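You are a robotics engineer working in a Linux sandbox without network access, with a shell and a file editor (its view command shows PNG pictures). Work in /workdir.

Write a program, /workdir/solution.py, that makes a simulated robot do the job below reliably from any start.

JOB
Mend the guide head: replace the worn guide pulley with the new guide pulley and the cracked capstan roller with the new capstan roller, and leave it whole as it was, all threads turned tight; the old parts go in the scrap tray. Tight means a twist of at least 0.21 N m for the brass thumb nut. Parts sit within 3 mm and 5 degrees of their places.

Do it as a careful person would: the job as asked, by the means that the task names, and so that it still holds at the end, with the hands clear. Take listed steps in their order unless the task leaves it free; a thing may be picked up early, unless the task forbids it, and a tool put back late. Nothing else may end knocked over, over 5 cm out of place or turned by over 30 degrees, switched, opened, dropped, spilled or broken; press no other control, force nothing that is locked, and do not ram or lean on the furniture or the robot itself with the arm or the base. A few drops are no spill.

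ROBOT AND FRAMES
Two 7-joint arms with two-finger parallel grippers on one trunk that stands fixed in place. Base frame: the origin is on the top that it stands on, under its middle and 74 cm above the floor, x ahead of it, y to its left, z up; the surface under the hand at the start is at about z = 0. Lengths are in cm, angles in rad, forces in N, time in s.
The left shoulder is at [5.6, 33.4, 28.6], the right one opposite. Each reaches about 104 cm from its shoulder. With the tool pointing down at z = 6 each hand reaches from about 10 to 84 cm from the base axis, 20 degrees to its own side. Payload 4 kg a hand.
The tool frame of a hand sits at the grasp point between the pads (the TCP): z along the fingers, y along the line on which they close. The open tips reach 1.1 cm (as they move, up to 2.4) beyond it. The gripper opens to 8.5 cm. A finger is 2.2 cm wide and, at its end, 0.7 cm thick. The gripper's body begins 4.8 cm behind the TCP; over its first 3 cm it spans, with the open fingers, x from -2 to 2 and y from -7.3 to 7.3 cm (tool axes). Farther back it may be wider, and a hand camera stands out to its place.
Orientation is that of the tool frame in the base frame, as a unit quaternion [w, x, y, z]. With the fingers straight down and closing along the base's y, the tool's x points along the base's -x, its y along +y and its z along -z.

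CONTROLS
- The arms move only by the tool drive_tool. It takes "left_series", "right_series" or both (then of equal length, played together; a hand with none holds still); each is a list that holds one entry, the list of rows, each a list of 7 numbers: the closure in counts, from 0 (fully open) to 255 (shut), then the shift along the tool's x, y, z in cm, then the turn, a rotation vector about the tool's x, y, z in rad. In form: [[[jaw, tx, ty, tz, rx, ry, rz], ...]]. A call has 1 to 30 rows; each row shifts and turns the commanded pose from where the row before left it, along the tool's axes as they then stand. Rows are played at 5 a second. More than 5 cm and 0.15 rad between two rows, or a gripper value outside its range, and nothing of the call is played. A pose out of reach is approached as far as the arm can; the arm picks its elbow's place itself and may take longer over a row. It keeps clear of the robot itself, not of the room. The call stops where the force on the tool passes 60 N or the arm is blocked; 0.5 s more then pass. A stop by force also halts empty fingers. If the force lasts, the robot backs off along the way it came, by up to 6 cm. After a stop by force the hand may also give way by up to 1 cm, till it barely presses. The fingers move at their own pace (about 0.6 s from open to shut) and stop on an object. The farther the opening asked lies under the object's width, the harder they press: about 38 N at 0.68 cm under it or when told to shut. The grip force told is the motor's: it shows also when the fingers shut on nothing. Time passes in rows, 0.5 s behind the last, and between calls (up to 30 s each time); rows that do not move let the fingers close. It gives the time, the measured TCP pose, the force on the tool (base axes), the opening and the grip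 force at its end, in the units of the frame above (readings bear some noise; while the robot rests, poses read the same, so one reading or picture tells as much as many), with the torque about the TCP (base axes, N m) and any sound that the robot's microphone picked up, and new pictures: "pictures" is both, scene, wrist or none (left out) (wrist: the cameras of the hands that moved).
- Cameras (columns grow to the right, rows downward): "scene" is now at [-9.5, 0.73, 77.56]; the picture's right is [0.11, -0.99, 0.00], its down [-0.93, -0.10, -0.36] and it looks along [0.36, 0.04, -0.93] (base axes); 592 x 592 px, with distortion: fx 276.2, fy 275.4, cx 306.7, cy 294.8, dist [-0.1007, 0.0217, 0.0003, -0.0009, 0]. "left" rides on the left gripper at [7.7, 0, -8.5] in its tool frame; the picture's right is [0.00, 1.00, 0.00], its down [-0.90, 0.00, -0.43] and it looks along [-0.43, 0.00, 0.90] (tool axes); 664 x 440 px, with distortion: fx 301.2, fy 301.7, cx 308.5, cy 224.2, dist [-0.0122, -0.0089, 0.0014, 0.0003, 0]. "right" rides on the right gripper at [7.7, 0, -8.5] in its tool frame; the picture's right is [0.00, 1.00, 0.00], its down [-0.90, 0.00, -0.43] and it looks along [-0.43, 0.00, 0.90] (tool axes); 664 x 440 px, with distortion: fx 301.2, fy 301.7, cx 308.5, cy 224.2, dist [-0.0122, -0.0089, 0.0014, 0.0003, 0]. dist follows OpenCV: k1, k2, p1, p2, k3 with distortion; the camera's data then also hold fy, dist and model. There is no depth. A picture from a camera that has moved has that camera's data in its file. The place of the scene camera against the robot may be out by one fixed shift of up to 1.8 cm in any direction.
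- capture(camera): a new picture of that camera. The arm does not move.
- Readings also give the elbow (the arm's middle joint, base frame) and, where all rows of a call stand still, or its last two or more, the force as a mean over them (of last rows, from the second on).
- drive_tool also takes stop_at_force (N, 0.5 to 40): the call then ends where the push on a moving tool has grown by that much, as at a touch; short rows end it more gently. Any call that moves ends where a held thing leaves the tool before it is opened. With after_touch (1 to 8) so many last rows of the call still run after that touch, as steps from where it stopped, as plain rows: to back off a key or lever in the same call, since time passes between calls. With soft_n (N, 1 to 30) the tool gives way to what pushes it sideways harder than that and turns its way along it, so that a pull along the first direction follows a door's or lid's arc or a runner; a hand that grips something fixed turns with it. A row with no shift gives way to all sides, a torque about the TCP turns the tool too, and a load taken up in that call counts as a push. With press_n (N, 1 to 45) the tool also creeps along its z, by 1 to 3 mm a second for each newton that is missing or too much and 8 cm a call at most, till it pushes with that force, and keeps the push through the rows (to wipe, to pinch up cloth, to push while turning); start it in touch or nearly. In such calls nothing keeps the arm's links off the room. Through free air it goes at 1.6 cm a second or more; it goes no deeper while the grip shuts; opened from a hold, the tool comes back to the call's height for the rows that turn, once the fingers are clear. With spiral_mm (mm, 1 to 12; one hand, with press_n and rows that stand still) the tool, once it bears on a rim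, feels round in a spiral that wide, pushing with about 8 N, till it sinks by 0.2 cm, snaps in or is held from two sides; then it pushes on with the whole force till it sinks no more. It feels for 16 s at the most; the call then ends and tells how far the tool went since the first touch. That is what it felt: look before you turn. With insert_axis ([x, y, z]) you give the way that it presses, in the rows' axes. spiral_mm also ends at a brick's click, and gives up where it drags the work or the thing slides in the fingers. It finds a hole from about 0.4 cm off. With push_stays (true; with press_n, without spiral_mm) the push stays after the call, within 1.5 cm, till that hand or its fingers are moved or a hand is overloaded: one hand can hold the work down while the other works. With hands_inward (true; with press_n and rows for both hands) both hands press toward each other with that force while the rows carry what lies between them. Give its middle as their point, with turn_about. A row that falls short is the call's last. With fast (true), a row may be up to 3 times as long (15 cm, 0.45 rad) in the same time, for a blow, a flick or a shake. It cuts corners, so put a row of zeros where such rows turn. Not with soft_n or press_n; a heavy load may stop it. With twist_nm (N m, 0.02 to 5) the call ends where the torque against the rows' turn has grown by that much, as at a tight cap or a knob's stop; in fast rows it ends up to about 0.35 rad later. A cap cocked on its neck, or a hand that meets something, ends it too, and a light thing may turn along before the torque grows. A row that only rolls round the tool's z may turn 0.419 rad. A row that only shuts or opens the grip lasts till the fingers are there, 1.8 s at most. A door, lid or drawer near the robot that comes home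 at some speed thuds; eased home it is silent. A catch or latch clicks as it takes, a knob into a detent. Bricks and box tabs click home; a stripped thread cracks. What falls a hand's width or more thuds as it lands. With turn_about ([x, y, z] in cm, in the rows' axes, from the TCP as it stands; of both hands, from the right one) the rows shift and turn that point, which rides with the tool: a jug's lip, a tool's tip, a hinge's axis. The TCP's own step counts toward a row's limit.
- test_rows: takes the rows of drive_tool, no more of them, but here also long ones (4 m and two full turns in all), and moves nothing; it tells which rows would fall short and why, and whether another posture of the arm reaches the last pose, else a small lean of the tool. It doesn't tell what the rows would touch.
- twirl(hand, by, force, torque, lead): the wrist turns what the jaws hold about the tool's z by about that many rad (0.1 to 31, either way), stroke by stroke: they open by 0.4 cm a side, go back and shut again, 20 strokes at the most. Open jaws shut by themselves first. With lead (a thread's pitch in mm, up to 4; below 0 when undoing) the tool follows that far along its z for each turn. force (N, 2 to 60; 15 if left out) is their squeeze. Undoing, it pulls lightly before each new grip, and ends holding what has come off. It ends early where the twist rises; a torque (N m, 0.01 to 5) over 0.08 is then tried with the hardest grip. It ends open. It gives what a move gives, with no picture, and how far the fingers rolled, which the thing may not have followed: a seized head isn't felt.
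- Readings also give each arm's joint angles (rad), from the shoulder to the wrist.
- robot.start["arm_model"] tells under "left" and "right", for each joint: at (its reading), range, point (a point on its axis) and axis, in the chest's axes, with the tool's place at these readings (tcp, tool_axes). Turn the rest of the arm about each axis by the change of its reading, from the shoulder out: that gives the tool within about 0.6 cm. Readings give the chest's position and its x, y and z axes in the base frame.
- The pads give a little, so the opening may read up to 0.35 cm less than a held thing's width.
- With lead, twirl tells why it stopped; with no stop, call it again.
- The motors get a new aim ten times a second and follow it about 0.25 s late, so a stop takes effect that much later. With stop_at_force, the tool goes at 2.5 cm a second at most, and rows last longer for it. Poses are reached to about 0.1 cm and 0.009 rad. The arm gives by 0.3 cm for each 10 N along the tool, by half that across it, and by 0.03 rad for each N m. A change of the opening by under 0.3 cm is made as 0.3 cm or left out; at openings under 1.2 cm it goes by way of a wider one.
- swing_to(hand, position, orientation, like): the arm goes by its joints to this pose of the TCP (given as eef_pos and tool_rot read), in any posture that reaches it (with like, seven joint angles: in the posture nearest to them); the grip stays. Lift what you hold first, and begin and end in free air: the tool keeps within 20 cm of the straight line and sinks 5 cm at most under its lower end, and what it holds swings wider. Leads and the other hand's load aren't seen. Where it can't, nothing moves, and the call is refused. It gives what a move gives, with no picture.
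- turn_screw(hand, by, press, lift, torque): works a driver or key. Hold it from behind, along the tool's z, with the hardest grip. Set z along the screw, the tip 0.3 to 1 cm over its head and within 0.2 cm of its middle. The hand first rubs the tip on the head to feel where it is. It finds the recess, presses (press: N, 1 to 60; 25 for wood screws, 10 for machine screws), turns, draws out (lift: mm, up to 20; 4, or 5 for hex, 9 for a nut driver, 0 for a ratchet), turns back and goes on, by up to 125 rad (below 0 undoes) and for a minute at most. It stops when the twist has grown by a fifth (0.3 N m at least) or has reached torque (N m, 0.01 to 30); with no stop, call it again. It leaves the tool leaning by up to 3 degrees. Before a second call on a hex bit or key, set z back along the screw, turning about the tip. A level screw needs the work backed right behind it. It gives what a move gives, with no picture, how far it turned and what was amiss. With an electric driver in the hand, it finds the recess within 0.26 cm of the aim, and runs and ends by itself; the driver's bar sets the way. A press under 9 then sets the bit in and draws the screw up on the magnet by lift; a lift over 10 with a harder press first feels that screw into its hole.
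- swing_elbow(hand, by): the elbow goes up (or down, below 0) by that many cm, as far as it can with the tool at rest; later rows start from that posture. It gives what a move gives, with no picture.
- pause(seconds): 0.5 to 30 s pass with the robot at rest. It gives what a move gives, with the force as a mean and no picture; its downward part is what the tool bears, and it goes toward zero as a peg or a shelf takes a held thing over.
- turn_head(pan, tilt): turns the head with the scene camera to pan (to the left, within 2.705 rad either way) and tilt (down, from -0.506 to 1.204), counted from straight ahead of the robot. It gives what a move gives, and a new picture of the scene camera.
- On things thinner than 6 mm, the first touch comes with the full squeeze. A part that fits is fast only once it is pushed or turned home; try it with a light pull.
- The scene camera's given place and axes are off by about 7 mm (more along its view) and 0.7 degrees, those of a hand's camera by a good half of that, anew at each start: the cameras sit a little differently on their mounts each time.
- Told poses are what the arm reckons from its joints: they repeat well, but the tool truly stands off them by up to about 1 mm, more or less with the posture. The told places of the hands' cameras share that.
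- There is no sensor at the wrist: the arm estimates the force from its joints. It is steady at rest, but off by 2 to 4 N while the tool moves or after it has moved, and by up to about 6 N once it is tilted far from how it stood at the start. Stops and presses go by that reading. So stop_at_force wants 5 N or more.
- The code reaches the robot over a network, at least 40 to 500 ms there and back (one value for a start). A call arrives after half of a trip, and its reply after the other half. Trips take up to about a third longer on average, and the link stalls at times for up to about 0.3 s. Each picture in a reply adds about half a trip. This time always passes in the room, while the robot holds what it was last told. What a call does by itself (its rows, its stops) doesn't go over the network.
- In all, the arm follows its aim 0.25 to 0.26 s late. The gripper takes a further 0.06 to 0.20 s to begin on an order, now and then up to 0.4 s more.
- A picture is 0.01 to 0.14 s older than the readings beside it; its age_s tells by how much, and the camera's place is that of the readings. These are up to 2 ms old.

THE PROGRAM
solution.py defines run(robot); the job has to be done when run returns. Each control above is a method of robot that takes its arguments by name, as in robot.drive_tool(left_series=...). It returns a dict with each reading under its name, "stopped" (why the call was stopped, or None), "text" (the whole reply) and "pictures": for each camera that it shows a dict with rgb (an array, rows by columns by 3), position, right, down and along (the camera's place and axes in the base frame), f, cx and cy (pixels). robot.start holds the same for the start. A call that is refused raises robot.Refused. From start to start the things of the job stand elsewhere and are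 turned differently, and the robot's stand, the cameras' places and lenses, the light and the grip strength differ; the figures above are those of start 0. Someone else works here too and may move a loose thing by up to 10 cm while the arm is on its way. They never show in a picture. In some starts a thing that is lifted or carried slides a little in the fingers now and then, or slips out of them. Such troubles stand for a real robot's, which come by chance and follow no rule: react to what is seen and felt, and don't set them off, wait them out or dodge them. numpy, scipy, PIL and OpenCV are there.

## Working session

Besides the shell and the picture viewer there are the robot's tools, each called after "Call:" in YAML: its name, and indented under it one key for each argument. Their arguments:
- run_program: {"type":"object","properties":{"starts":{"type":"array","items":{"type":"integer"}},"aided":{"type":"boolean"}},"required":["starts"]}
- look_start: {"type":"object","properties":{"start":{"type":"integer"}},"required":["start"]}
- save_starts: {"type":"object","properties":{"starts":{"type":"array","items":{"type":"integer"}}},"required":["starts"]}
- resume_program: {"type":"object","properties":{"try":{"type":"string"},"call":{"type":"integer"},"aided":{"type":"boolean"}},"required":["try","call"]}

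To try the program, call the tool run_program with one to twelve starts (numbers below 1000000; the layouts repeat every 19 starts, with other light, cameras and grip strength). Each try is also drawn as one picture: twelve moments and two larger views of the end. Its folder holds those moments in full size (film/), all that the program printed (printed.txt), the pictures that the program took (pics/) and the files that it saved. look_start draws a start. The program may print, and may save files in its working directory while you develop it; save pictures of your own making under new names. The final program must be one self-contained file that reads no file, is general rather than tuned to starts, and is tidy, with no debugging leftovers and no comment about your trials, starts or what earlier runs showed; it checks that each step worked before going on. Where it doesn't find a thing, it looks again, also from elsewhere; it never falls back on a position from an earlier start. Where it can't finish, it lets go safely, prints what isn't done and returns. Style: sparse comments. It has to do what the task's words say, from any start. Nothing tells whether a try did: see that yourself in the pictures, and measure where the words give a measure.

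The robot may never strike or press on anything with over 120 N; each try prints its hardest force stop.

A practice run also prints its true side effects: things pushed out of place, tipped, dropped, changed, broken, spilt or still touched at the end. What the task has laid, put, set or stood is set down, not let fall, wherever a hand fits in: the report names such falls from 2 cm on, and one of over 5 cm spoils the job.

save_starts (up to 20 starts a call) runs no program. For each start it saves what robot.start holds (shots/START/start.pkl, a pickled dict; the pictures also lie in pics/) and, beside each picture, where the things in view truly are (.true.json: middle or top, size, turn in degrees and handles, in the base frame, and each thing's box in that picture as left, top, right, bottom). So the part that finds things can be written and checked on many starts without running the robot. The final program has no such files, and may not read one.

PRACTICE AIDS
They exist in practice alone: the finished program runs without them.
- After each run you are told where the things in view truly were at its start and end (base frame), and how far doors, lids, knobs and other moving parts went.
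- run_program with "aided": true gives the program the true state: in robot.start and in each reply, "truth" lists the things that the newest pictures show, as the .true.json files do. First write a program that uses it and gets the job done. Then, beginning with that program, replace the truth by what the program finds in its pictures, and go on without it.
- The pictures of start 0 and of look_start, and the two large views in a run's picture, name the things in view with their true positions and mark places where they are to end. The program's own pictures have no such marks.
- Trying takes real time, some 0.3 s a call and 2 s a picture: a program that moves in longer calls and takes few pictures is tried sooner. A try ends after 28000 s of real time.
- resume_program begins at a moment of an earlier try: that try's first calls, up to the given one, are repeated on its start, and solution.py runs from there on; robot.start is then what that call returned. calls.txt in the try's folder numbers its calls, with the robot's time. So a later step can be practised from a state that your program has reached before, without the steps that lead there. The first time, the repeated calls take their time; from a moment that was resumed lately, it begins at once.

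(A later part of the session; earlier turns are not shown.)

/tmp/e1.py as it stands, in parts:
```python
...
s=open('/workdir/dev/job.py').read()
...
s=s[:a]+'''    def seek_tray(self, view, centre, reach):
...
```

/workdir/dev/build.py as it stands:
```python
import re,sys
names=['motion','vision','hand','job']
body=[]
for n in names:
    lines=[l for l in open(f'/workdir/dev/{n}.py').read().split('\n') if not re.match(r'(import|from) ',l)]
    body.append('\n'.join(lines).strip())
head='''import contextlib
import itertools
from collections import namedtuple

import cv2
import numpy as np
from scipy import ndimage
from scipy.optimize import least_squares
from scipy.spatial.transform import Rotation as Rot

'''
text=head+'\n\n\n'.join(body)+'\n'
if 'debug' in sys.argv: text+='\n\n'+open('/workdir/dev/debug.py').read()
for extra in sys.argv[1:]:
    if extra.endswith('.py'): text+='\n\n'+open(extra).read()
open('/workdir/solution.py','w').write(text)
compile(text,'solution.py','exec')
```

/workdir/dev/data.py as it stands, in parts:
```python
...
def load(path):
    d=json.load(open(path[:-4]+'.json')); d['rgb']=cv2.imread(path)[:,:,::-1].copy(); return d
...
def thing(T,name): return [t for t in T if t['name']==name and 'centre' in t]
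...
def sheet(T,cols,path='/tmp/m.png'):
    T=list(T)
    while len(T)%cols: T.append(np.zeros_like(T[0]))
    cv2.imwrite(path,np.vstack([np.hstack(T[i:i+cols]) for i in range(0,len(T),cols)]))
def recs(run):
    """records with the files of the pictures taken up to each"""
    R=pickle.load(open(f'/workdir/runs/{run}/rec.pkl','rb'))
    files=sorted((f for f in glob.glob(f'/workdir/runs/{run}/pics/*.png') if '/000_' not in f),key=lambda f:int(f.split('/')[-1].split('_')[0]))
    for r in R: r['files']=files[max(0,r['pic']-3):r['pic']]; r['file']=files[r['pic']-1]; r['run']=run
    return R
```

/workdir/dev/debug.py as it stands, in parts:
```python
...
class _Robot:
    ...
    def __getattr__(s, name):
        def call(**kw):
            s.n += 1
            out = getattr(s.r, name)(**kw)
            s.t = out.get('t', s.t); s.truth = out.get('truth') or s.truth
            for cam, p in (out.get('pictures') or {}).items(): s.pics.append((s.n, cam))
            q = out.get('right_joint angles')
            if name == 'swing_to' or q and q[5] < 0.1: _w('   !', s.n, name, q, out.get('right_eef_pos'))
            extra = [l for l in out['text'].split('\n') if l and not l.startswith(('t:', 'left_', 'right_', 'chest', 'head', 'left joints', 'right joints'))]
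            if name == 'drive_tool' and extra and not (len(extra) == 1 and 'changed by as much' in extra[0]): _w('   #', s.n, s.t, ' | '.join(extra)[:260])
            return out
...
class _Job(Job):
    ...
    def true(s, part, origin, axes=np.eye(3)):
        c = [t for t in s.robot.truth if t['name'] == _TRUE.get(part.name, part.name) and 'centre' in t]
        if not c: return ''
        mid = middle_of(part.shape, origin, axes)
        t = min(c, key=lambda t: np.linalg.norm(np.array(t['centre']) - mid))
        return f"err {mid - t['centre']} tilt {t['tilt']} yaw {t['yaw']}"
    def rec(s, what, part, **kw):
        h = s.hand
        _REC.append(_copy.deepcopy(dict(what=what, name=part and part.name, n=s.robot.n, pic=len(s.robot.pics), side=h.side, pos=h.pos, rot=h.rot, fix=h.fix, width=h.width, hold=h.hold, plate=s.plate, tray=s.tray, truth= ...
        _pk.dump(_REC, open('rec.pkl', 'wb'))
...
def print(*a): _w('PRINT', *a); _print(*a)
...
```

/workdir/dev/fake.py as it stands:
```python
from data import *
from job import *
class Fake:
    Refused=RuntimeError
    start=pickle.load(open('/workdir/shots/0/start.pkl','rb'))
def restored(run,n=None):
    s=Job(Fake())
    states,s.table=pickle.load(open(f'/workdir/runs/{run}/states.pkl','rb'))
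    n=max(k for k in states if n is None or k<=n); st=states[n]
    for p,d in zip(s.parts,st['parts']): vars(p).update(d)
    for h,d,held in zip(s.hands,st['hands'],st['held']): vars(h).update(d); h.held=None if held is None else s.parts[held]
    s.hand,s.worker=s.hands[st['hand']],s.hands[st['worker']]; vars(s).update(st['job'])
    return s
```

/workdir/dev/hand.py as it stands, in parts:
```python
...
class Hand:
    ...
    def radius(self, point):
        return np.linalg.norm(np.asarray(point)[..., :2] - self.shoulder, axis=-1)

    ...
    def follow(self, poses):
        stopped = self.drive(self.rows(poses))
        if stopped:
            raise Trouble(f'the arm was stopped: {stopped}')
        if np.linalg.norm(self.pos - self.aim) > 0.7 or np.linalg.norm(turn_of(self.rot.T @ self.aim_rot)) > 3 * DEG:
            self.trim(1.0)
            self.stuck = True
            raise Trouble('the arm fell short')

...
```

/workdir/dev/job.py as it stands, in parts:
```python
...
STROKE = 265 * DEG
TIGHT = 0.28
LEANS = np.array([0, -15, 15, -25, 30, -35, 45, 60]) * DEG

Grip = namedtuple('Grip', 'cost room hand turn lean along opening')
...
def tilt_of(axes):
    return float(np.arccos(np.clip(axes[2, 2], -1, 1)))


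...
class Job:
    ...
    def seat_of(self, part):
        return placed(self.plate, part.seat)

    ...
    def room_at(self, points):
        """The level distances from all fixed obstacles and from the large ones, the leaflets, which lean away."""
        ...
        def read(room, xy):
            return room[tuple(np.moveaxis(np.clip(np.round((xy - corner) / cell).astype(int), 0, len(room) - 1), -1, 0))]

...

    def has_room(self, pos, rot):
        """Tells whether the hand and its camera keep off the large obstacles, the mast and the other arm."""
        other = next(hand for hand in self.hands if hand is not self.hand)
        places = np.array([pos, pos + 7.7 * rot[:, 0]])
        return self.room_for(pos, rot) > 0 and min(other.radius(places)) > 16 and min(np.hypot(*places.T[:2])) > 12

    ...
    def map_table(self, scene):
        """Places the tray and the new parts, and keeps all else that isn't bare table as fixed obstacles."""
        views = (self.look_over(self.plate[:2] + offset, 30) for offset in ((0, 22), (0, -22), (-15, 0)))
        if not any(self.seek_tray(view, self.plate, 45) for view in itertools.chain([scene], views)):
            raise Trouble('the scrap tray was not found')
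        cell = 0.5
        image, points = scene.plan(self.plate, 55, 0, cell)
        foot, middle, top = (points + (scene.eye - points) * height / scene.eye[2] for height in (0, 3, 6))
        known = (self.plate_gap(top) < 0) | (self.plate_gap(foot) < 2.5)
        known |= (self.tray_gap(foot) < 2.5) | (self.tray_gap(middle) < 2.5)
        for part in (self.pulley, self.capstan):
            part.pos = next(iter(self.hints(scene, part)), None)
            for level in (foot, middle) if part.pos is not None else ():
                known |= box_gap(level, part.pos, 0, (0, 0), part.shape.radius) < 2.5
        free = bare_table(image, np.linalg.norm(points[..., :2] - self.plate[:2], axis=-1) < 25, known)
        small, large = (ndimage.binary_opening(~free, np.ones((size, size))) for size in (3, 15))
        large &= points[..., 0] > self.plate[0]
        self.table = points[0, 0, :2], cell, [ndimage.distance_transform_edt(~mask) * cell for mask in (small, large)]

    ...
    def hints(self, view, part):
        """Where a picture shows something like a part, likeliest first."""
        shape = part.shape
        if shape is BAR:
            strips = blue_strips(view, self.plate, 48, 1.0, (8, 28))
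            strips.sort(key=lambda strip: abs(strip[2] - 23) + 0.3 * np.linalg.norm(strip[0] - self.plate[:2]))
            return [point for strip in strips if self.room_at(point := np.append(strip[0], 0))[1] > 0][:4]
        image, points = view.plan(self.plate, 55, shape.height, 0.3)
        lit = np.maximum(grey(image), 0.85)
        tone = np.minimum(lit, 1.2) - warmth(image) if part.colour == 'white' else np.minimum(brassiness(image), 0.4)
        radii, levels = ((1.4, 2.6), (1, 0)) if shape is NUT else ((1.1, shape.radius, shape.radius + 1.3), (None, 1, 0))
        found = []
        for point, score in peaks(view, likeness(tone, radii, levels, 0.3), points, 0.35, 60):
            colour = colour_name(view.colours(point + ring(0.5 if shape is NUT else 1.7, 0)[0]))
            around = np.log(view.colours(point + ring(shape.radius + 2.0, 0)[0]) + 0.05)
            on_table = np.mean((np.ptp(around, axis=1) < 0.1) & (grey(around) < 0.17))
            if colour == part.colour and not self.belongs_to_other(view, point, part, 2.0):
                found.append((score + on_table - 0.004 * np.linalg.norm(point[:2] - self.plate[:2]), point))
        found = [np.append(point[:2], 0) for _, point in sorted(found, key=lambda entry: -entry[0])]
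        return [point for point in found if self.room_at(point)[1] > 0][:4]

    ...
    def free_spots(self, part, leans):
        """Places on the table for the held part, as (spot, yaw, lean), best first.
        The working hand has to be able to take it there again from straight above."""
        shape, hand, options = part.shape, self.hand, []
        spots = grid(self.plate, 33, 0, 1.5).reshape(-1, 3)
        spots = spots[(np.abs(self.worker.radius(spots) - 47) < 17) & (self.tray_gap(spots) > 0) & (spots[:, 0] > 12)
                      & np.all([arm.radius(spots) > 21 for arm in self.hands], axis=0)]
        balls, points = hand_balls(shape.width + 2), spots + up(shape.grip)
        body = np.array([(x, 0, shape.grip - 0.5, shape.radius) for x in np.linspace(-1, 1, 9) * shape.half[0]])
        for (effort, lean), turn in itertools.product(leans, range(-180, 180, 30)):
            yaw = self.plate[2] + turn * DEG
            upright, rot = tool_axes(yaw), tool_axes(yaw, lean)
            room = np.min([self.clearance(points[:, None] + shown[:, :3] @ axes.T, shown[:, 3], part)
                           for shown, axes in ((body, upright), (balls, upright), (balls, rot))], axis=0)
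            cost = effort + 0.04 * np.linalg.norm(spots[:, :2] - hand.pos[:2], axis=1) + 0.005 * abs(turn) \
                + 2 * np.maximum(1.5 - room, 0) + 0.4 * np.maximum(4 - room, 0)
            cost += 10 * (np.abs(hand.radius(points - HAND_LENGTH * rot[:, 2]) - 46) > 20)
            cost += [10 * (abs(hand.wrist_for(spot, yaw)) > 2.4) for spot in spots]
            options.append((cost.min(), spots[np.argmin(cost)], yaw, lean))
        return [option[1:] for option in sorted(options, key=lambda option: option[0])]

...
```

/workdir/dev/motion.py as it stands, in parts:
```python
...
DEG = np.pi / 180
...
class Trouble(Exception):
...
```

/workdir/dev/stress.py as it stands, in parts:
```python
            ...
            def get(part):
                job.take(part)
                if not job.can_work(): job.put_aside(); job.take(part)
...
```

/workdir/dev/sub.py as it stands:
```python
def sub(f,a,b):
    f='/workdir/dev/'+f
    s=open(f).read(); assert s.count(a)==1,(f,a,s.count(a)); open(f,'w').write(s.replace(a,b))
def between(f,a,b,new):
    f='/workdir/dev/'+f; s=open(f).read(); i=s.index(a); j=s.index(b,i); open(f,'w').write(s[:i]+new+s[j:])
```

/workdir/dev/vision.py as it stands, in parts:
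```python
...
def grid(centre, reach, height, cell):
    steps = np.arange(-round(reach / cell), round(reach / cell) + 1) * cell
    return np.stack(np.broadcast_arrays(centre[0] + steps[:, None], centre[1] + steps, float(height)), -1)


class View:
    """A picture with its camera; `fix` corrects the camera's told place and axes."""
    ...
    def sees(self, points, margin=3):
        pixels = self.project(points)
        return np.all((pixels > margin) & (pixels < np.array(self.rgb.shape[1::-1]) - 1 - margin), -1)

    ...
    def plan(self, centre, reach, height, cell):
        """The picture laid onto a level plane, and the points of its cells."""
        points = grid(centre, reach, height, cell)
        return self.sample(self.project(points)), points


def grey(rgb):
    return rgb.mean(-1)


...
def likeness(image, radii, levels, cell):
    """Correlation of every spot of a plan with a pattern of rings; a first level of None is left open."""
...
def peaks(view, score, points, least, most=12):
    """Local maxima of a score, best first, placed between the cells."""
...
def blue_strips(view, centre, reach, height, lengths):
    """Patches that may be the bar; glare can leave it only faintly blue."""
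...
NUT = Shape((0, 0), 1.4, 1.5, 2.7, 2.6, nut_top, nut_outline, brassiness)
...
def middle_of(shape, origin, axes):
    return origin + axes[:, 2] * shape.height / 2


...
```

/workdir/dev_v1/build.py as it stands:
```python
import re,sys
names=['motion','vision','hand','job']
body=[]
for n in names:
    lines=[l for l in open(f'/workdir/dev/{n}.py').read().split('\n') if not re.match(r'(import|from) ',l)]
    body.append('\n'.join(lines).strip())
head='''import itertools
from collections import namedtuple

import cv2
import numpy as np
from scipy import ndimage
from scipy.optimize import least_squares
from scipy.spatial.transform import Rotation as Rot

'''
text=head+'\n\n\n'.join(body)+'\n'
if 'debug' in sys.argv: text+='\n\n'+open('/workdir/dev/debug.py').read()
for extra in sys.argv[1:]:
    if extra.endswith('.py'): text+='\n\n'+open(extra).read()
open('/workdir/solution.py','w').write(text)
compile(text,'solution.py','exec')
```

View /tmp/m.png

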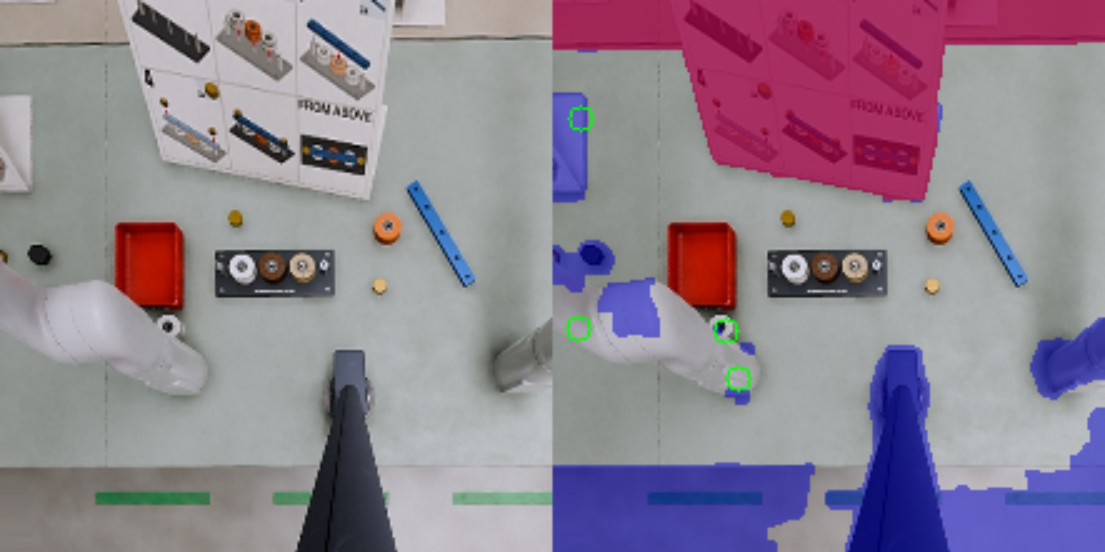

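```bash
cd /workdir; cat > /tmp/e.py <<'E'
from sub import *
J='/workdir/dev/job.py'
sub(J,"TIGHT = 0.28\n","TIGHT = 0.28\nBENCH = 40.0\n")
sub(J,'''    def has_room(self, pos, rot):''','''    def on_bench(self, point):
        """Loose parts are sought only near the guide head, and off the large obstacles and the arms' feet."""
        return np.linalg.norm(point[:2] - self.plate[:2]) < BENCH and self.room_at(point)[1] > 0 \\
            and all(hand.radius(point) > 7 for hand in self.hands)

    def has_room(self, pos, rot):''')
sub(J,"image, points = scene.plan(self.plate, 55, 0, cell)","image, points = scene.plan(self.plate, BENCH + 20, 0, cell)")
sub(J,"small, large = (ndimage.binary_opening(~free, np.ones((size, size))) for size in (3, 15))","small, large = (ndimage.binary_opening(~free, np.ones((size, size)), border_value=1) for size in (3, 15))")
sub(J,"strips = blue_strips(view, self.plate, 48, 1.0, (8, 28))","strips = blue_strips(view, self.plate, BENCH + 12, 1.0, (8, 28))")
sub(J,"return [point for strip in strips if self.room_at(point := np.append(strip[0], 0))[1] > 0][:4]","return list(filter(self.on_bench, (np.append(strip[0], 0) for strip in strips)))")
sub(J,"image, points = view.plan(self.plate, 55, shape.height, 0.3)","image, points = view.plan(self.plate, BENCH + 4, shape.height, 0.3)")
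sub(J,'''        found = []
        for point, score in peaks(view, likeness(tone, radii, levels, 0.3), points, 0.35, 60):''','''        scores, found = likeness(tone, radii, levels, 0.3), []
        if shape is not NUT:
            scores *= 1 + np.maximum(likeness(grey(image), (0.9, 2.1), (0, 1), 0.3), 0)
        for point, score in peaks(view, scores, points, 0.35, 60):''')
sub(J,"return [point for point in found if self.room_at(point)[1] > 0][:4]","return list(filter(self.on_bench, found))")
sub(J,"        spots = grid(self.plate, 33, 0, 1.5).reshape(-1, 3)\n","        spots = grid(self.plate, 33, 0, 1.5).reshape(-1, 3)\n        spots = spots[np.linalg.norm(spots[:, :2] - self.plate[:2], axis=1) < BENCH - 9]\n")
sub('/workdir/dev/hand.py','''        if stopped:
            raise Trouble(f'the arm was stopped: {stopped}')''','''        if stopped:
            self.stuck = True
            raise Trouble(f'the arm was stopped: {stopped}')''')
E
dev/py /tmp/e.py
cat > /tmp/a.py <<'E'
from fake import *
import os,sys
TR={'new guide pulley':'guide pulley','sound guide pulley':'guide pulley','new capstan roller':'capstan roller'}
rows=[]
for run in sorted(os.listdir('/workdir/runs')):
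    if int(run[:3])<24 or not os.path.exists(f'/workdir/runs/{run}/rec.pkl'): continue
    try: R=recs(run)
    except Exception as e: print(run,e); continue
    for r in R:
        if r['what']!='study' or not r['ok'] or r['name']=='bridge bar': continue
        try: s=restored(run,r['n'])
        except Exception as e: continue
        part=min((p for p in s.parts if p.name==r['name']),key=lambda p:(not p.fallen,0))
        mid=middle_of(part.shape,r['found'],r['axes'])
        k=r['pic']
        files=sorted((f for f in glob.glob(f'/workdir/runs/{run}/pics/*.png') if '/000_' not in f),key=lambda f:int(f.split('/')[-1].split('_')[0]))
        ranks=[]
        for f in files[k-4:k]:
            v=View(load(f),s.scene_fix if 'scene' in f else r['fix'])
            if not v.sees(mid,10): ranks.append('-'); continue
            H=s.hints(v,part)
            ranks.append(next((i for i,h in enumerate(H) if np.linalg.norm(h[:2]-mid[:2])<3),'x'))
        print(run,r['n'],r['name'][:14],'tilt %.0f'%(tilt_of(r['axes'])/DEG),'z %.1f'%mid[2],ranks)
E
dev/py /tmp/a.py
```

```text
025_start39 271 new capstan ro tilt 0 z 1.1 [0, 0, 0, 0]
025_start42 612 new guide pull tilt 0 z 1.1 [0, 0, 0, 0]
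025_start45 176 new guide pull tilt 0 z 1.1 [0, 0, 0, 0]
025_start45 223 cracked capsta tilt 0 z 1.9 [0, 0, 2, 1]
025_start50 154 worn guide pul tilt 1 z 4.5 [0, 0, 'x', 0]
025_start50 162 worn guide pul tilt 1 z 4.5 [0, 1, 0, 0]
025_start50 184 worn guide pul tilt 0 z 1.1 [0, 0, 0, 0]
025_start50 228 new guide pull tilt 0 z 1.1 [0, 0, 0, 1]
025_start50 313 cracked capsta tilt 47 z 2.6 [0, 0, 0, 0]
026_start50 292 cracked capsta tilt 46 z 2.6 [0, 0, 0, 1]
026_start50 325 cracked capsta tilt 47 z 2.6 ['-', 0, 0, 0]
026_start50 399 cracked capsta tilt 0 z 1.1 [0, 0, 0, 0]
027_start49 200 brass thumb nu tilt 153 z 1.3 [1, 1, 0, 0]
027_start49 221 brass thumb nu tilt 0 z 0.8 ['x', 0, 0, 0]
027_start49 245 brass thumb nu tilt 91 z 1.4 ['-', 0, 0, 0]
027_start49 272 brass thumb nu tilt 0 z 0.8 ['x', 0, 0, 0]
027_start49 295 brass thumb nu tilt 0 z 0.8 ['-', 0, 0, 0]
027_start49 394 brass thumb nu tilt 179 z 0.8 [0, 1, 1, 0]
027_start49 423 brass thumb nu tilt 89 z 1.4 ['x', 0, 0, 0]
027_start49 450 brass thumb nu tilt 0 z 0.8 ['x', 0, 0, 0]
027_start49 483 brass thumb nu tilt 1 z 2.8 ['x', 'x', 'x', 'x']
027_start49 508 brass thumb nu tilt 0 z 0.7 ['x', 0, 0, 0]
028_start46 281 new guide pull tilt 0 z 1.1 ['-', 1, 1, 'x']
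028_start46 609 new guide pull tilt 12 z 1.6 ['-', 'x', 'x', 'x']
028_start46 627 new guide pull tilt 11 z 1.5 ['x', 0, 3, 0]
028_start46 645 new guide pull tilt 10 z 1.5 ['x', 0, 3, 0]
028_start46 671 new guide pull tilt 0 z 1.1 [3, 0, 0, 0]
028_start46 778 new capstan ro tilt 14 z 1.7 ['-', 0, 0, 0]
028_start46 803 new capstan ro tilt 16 z 1.8 ['-', 0, 0, 0]
028_start46 829 new capstan ro tilt 15 z 1.8 [0, 0, 0, 0]
028_start46 855 new capstan ro tilt 16 z 1.8 [0, 0, 0, 0]
028_start46 881 new capstan ro tilt 0 z 1.1 [0, 0, 0, 0]
028_start46 907 new capstan ro tilt 13 z 1.6 ['x', 0, 0, 0]
028_start46 933 new capstan ro tilt 0 z 1.1 ['x', 0, 0, 0]
029_start48 171 new guide pull tilt 22 z 4.6 ['-', 0, 'x', 2]
029_start48 196 new guide pull tilt 0 z 1.1 ['x', 0, 0, 0]
029_start48 385 new capstan ro tilt 0 z 1.1 ['x', 0, 0, 0]
030_start48 189 new guide pull tilt 0 z 1.1 [0, 0, 0, 0]
030_start48 214 new guide pull tilt 0 z 1.1 ['x', 0, 0, 0]
030_start48 258 new guide pull tilt 0 z 1.1 [0, 0, 0, 0]
030_start48 1511 new capstan ro tilt 88 z 2.6 [0, 0, 0, 0]
030_start48 1537 new capstan ro tilt 0 z 1.1 ['x', 0, 0, 0]
030_start48 1562 new capstan ro tilt 0 z 1.1 ['-', 0, 0, 0]Traceback (most recent call last):
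  File "/tmp/e.py", line 3, in <module>
    sub(J,"TIGHT = 0.28\n","TIGHT = 0.28\nBENCH = 40.0\n")
    ~~~^^^^^^^^^^^^^^^^^^^^^^^^^^^^^^^^^^^^^^^^^^^^^^^^^^^
  File "/workdir/dev/sub.py", line 3, in sub
    s=open(f).read(); assert s.count(a)==1,(f,a,s.count(a)); open(f,'w').write(s.replace(a,b))
      ~~~~^^^
FileNotFoundError: [Errno 2] No such file or directory: '/workdir/dev//workdir/dev/job.py'
```

```bash
cd /workdir; dev/py /tmp/a.py > /tmp/before.txt; sed -i "s#/workdir/dev/job.py#job.py#; s#/workdir/dev/hand.py#hand.py#" /tmp/e.py; dev/py /tmp/e.py; dev/py /tmp/a.py > /tmp/after.txt; diff /tmp/before.txt /tmp/after.txt | grep '^[<>]'
```

```text
< 025_start45 223 cracked capsta tilt 0 z 1.9 [0, 0, 2, 1]
< 025_start50 154 worn guide pul tilt 1 z 4.5 [0, 0, 'x', 0]
> 025_start45 223 cracked capsta tilt 0 z 1.9 [0, 0, 2, 0]
> 025_start50 154 worn guide pul tilt 1 z 4.5 [1, 0, 1, 1]
< 025_start50 228 new guide pull tilt 0 z 1.1 [0, 0, 0, 1]
> 025_start50 228 new guide pull tilt 0 z 1.1 [0, 0, 0, 0]
< 026_start50 292 cracked capsta tilt 46 z 2.6 [0, 0, 0, 1]
> 026_start50 292 cracked capsta tilt 46 z 2.6 [0, 0, 1, 0]
< 028_start46 281 new guide pull tilt 0 z 1.1 ['-', 1, 1, 'x']
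< 028_start46 609 new guide pull tilt 12 z 1.6 ['-', 'x', 'x', 'x']
< 028_start46 627 new guide pull tilt 11 z 1.5 ['x', 0, 3, 0]
< 028_start46 645 new guide pull tilt 10 z 1.5 ['x', 0, 3, 0]
> 028_start46 281 new guide pull tilt 0 z 1.1 ['-', 0, 0, 5]
> 028_start46 609 new guide pull tilt 12 z 1.6 ['-', 2, 'x', 'x']
> 028_start46 627 new guide pull tilt 11 z 1.5 ['x', 0, 0, 0]
> 028_start46 645 new guide pull tilt 10 z 1.5 [0, 0, 0, 0]
< 029_start48 171 new guide pull tilt 22 z 4.6 ['-', 0, 'x', 2]
> 029_start48 171 new guide pull tilt 22 z 4.6 ['-', 0, 0, 0]
```

```bash
cd /workdir; cat > /tmp/b.py <<'E'
from fake import *
T=[]
for k in range(20):
    f=f'/workdir/shots/{k}/pics/000_scene.png'
    tr=json.load(open(f[:-4]+'.true.json')); tr=tr['things'] if isinstance(tr,dict) else tr
    s=Job(Fake()); v=View(load(f),np.zeros(6))
    pl=thing(tr,'guide head plate')[0]; s.plate=np.array([*pl['centre'][:2],pl['yaw']*DEG])
    worn=thing(tr,'worn guide pulley')[0]['centre']
    if np.linalg.norm(s.seat_of(s.worn)[:2]-worn[:2])>2: s.worn.seat,s.sound.seat=s.sound.seat,s.worn.seat
    out=[]
    for part,name in((s.pulley,'guide pulley'),(s.capstan,'capstan roller')):
        c=[t['centre'] for t in thing(tr,name) if t['centre'][2]<1.5]
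        H=s.hints(v,part)
        out.append((next((i for i,h in enumerate(H) if c and np.linalg.norm(h[:2]-c[0][:2])<3),'x'),c and round(np.linalg.norm(np.array(c[0][:2])-s.plate[:2]))))
    print(k,s.plate[:2],out)
E
dev/py /tmp/b.py
```

```text
0 [30.5  5. ] [(0, 19), (0, 17)]
1 [30.5 10. ] [(0, 29), (0, 34)]
2 [30.5 10. ] [(0, 24), (0, 22)]
3 [30.5 15. ] [(0, 30), (0, 23)]
4 [25.5 15. ] [(0, 15), (0, 19)]
5 [30.5 -5. ] [(0, 17), (0, 11)]
6 [ 25.5 -10. ] [(0, 13), (0, 21)]
7 [30.5 -5. ] [('x', 17), ('x', 28)]
8 [30.5  5. ] [(0, 27), (0, 17)]
9 [30.5 10. ] [(0, 14), (0, 23)]
10 [25.5 15. ] [(0, 10), (0, 24)]
11 [30.5  5. ] [(0, 17), (0, 14)]
12 [30.5 15. ] [(0, 20), (0, 12)]
13 [25.5  0. ] [(0, 25), (0, 20)]
14 [25.5 15. ] [(0, 10), (0, 13)]
15 [30.5  0. ] [(0, 12), (0, 29)]
16 [25.5 15. ] [(0, 20), (0, 12)]
17 [25.5  0. ] [(0, 22), (0, 10)]
18 [20.5  0. ] [(0, 13), (0, 28)]
19 [30.5  5. ] [(0, 19), (0, 17)]
```

```bash
cd /workdir; cat > /tmp/e.py <<'E'
from sub import *
J='job.py'
sub(J,"BENCH = 40.0","BENCH = 45.0")
sub(J,"< BENCH - 9]","< BENCH - 12]")
sub(J,"scene.plan(self.plate, BENCH + 20, 0, cell)","scene.plan(self.plate, BENCH + 15, 0, cell)")
E
dev/py /tmp/e.py
cat > /tmp/c.py <<'E'
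from fake import *
T=[]
for run in ['025_start39','025_start42','025_start44','025_start45','025_start46','025_start48','025_start49','025_start50']:
    s=restored(run,60)
    f=sorted(glob.glob(f'/workdir/runs/{run}/pics/*_scene.png'))[1]
    v=View(load(f),s.scene_fix); s.table=None
    for p in (s.pulley,s.capstan): p.pos=None
    s.map_table(v)
    corner,cell,maps=s.table
    im,pts=v.plan(s.plate,60,0,0.5)
    b=np.clip(im*170,0,255).astype(np.uint8)[:,:,::-1].copy()
    b[maps[0]==0]=b[maps[0]==0]//2+np.uint8([100,0,0]); b[maps[1]==0]=b[maps[1]==0]//2+np.uint8([0,0,120])
    for h in (s.pulley.pos,s.capstan.pos): cv2.circle(b,tuple(np.round((h[:2]-corner)/cell).astype(int)[::-1].tolist()),7,(0,255,0),1)
    T.append(cv2.resize(b[::-1,::-1],None,fx=1.3,fy=1.3))
sheet(T,4)
E
dev/py /tmp/c.py
```

```text
(no output)
```

View /tmp/m.png

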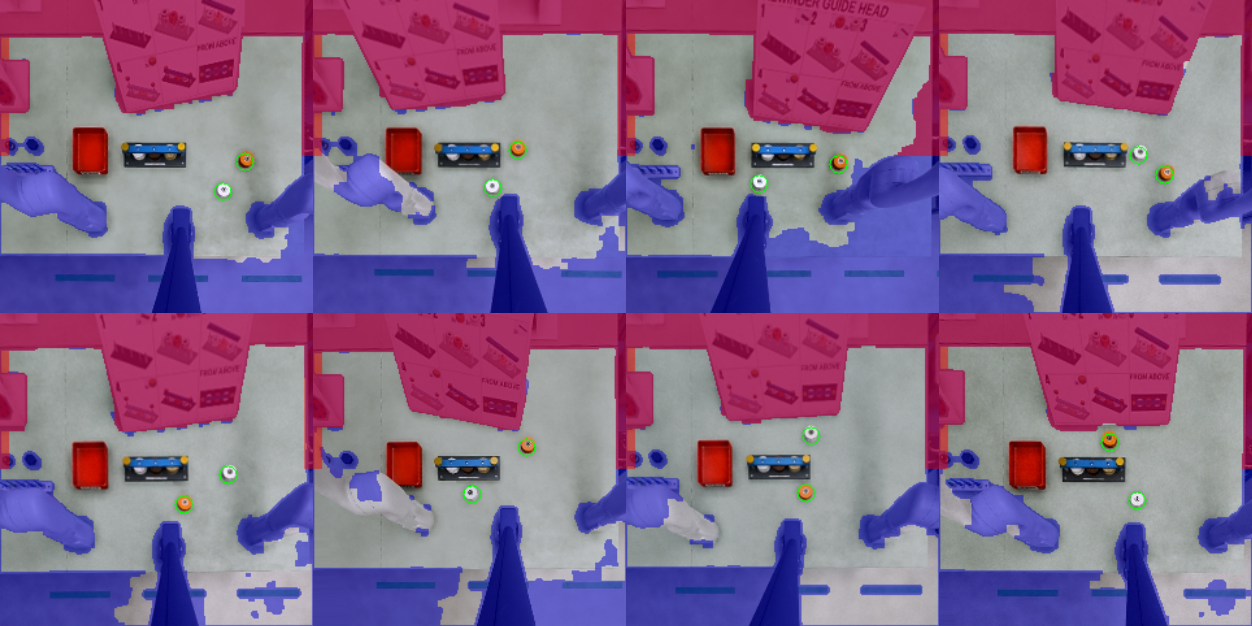

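```bash
cd /workdir; python3 - <<'E'
import re
s=open('dev/debug.py').read()
s=s.replace("""extra = [l for l in out['text'].split('\\n') if l and not l.startswith(('t:',""","""extra = [l for l in out['text'].split('\\n') if l and not l.startswith(('stops so far', 't:',""")
s=s.replace("""' | '.join(extra)[:260])""","""' | '.join(extra)[:200], out.get('right_eef_pos'), out.get('left_eef_pos'))""")
open('dev/debug.py','w').write(s)
E
python3 dev/build.py debug
```

```text
(no output)
```

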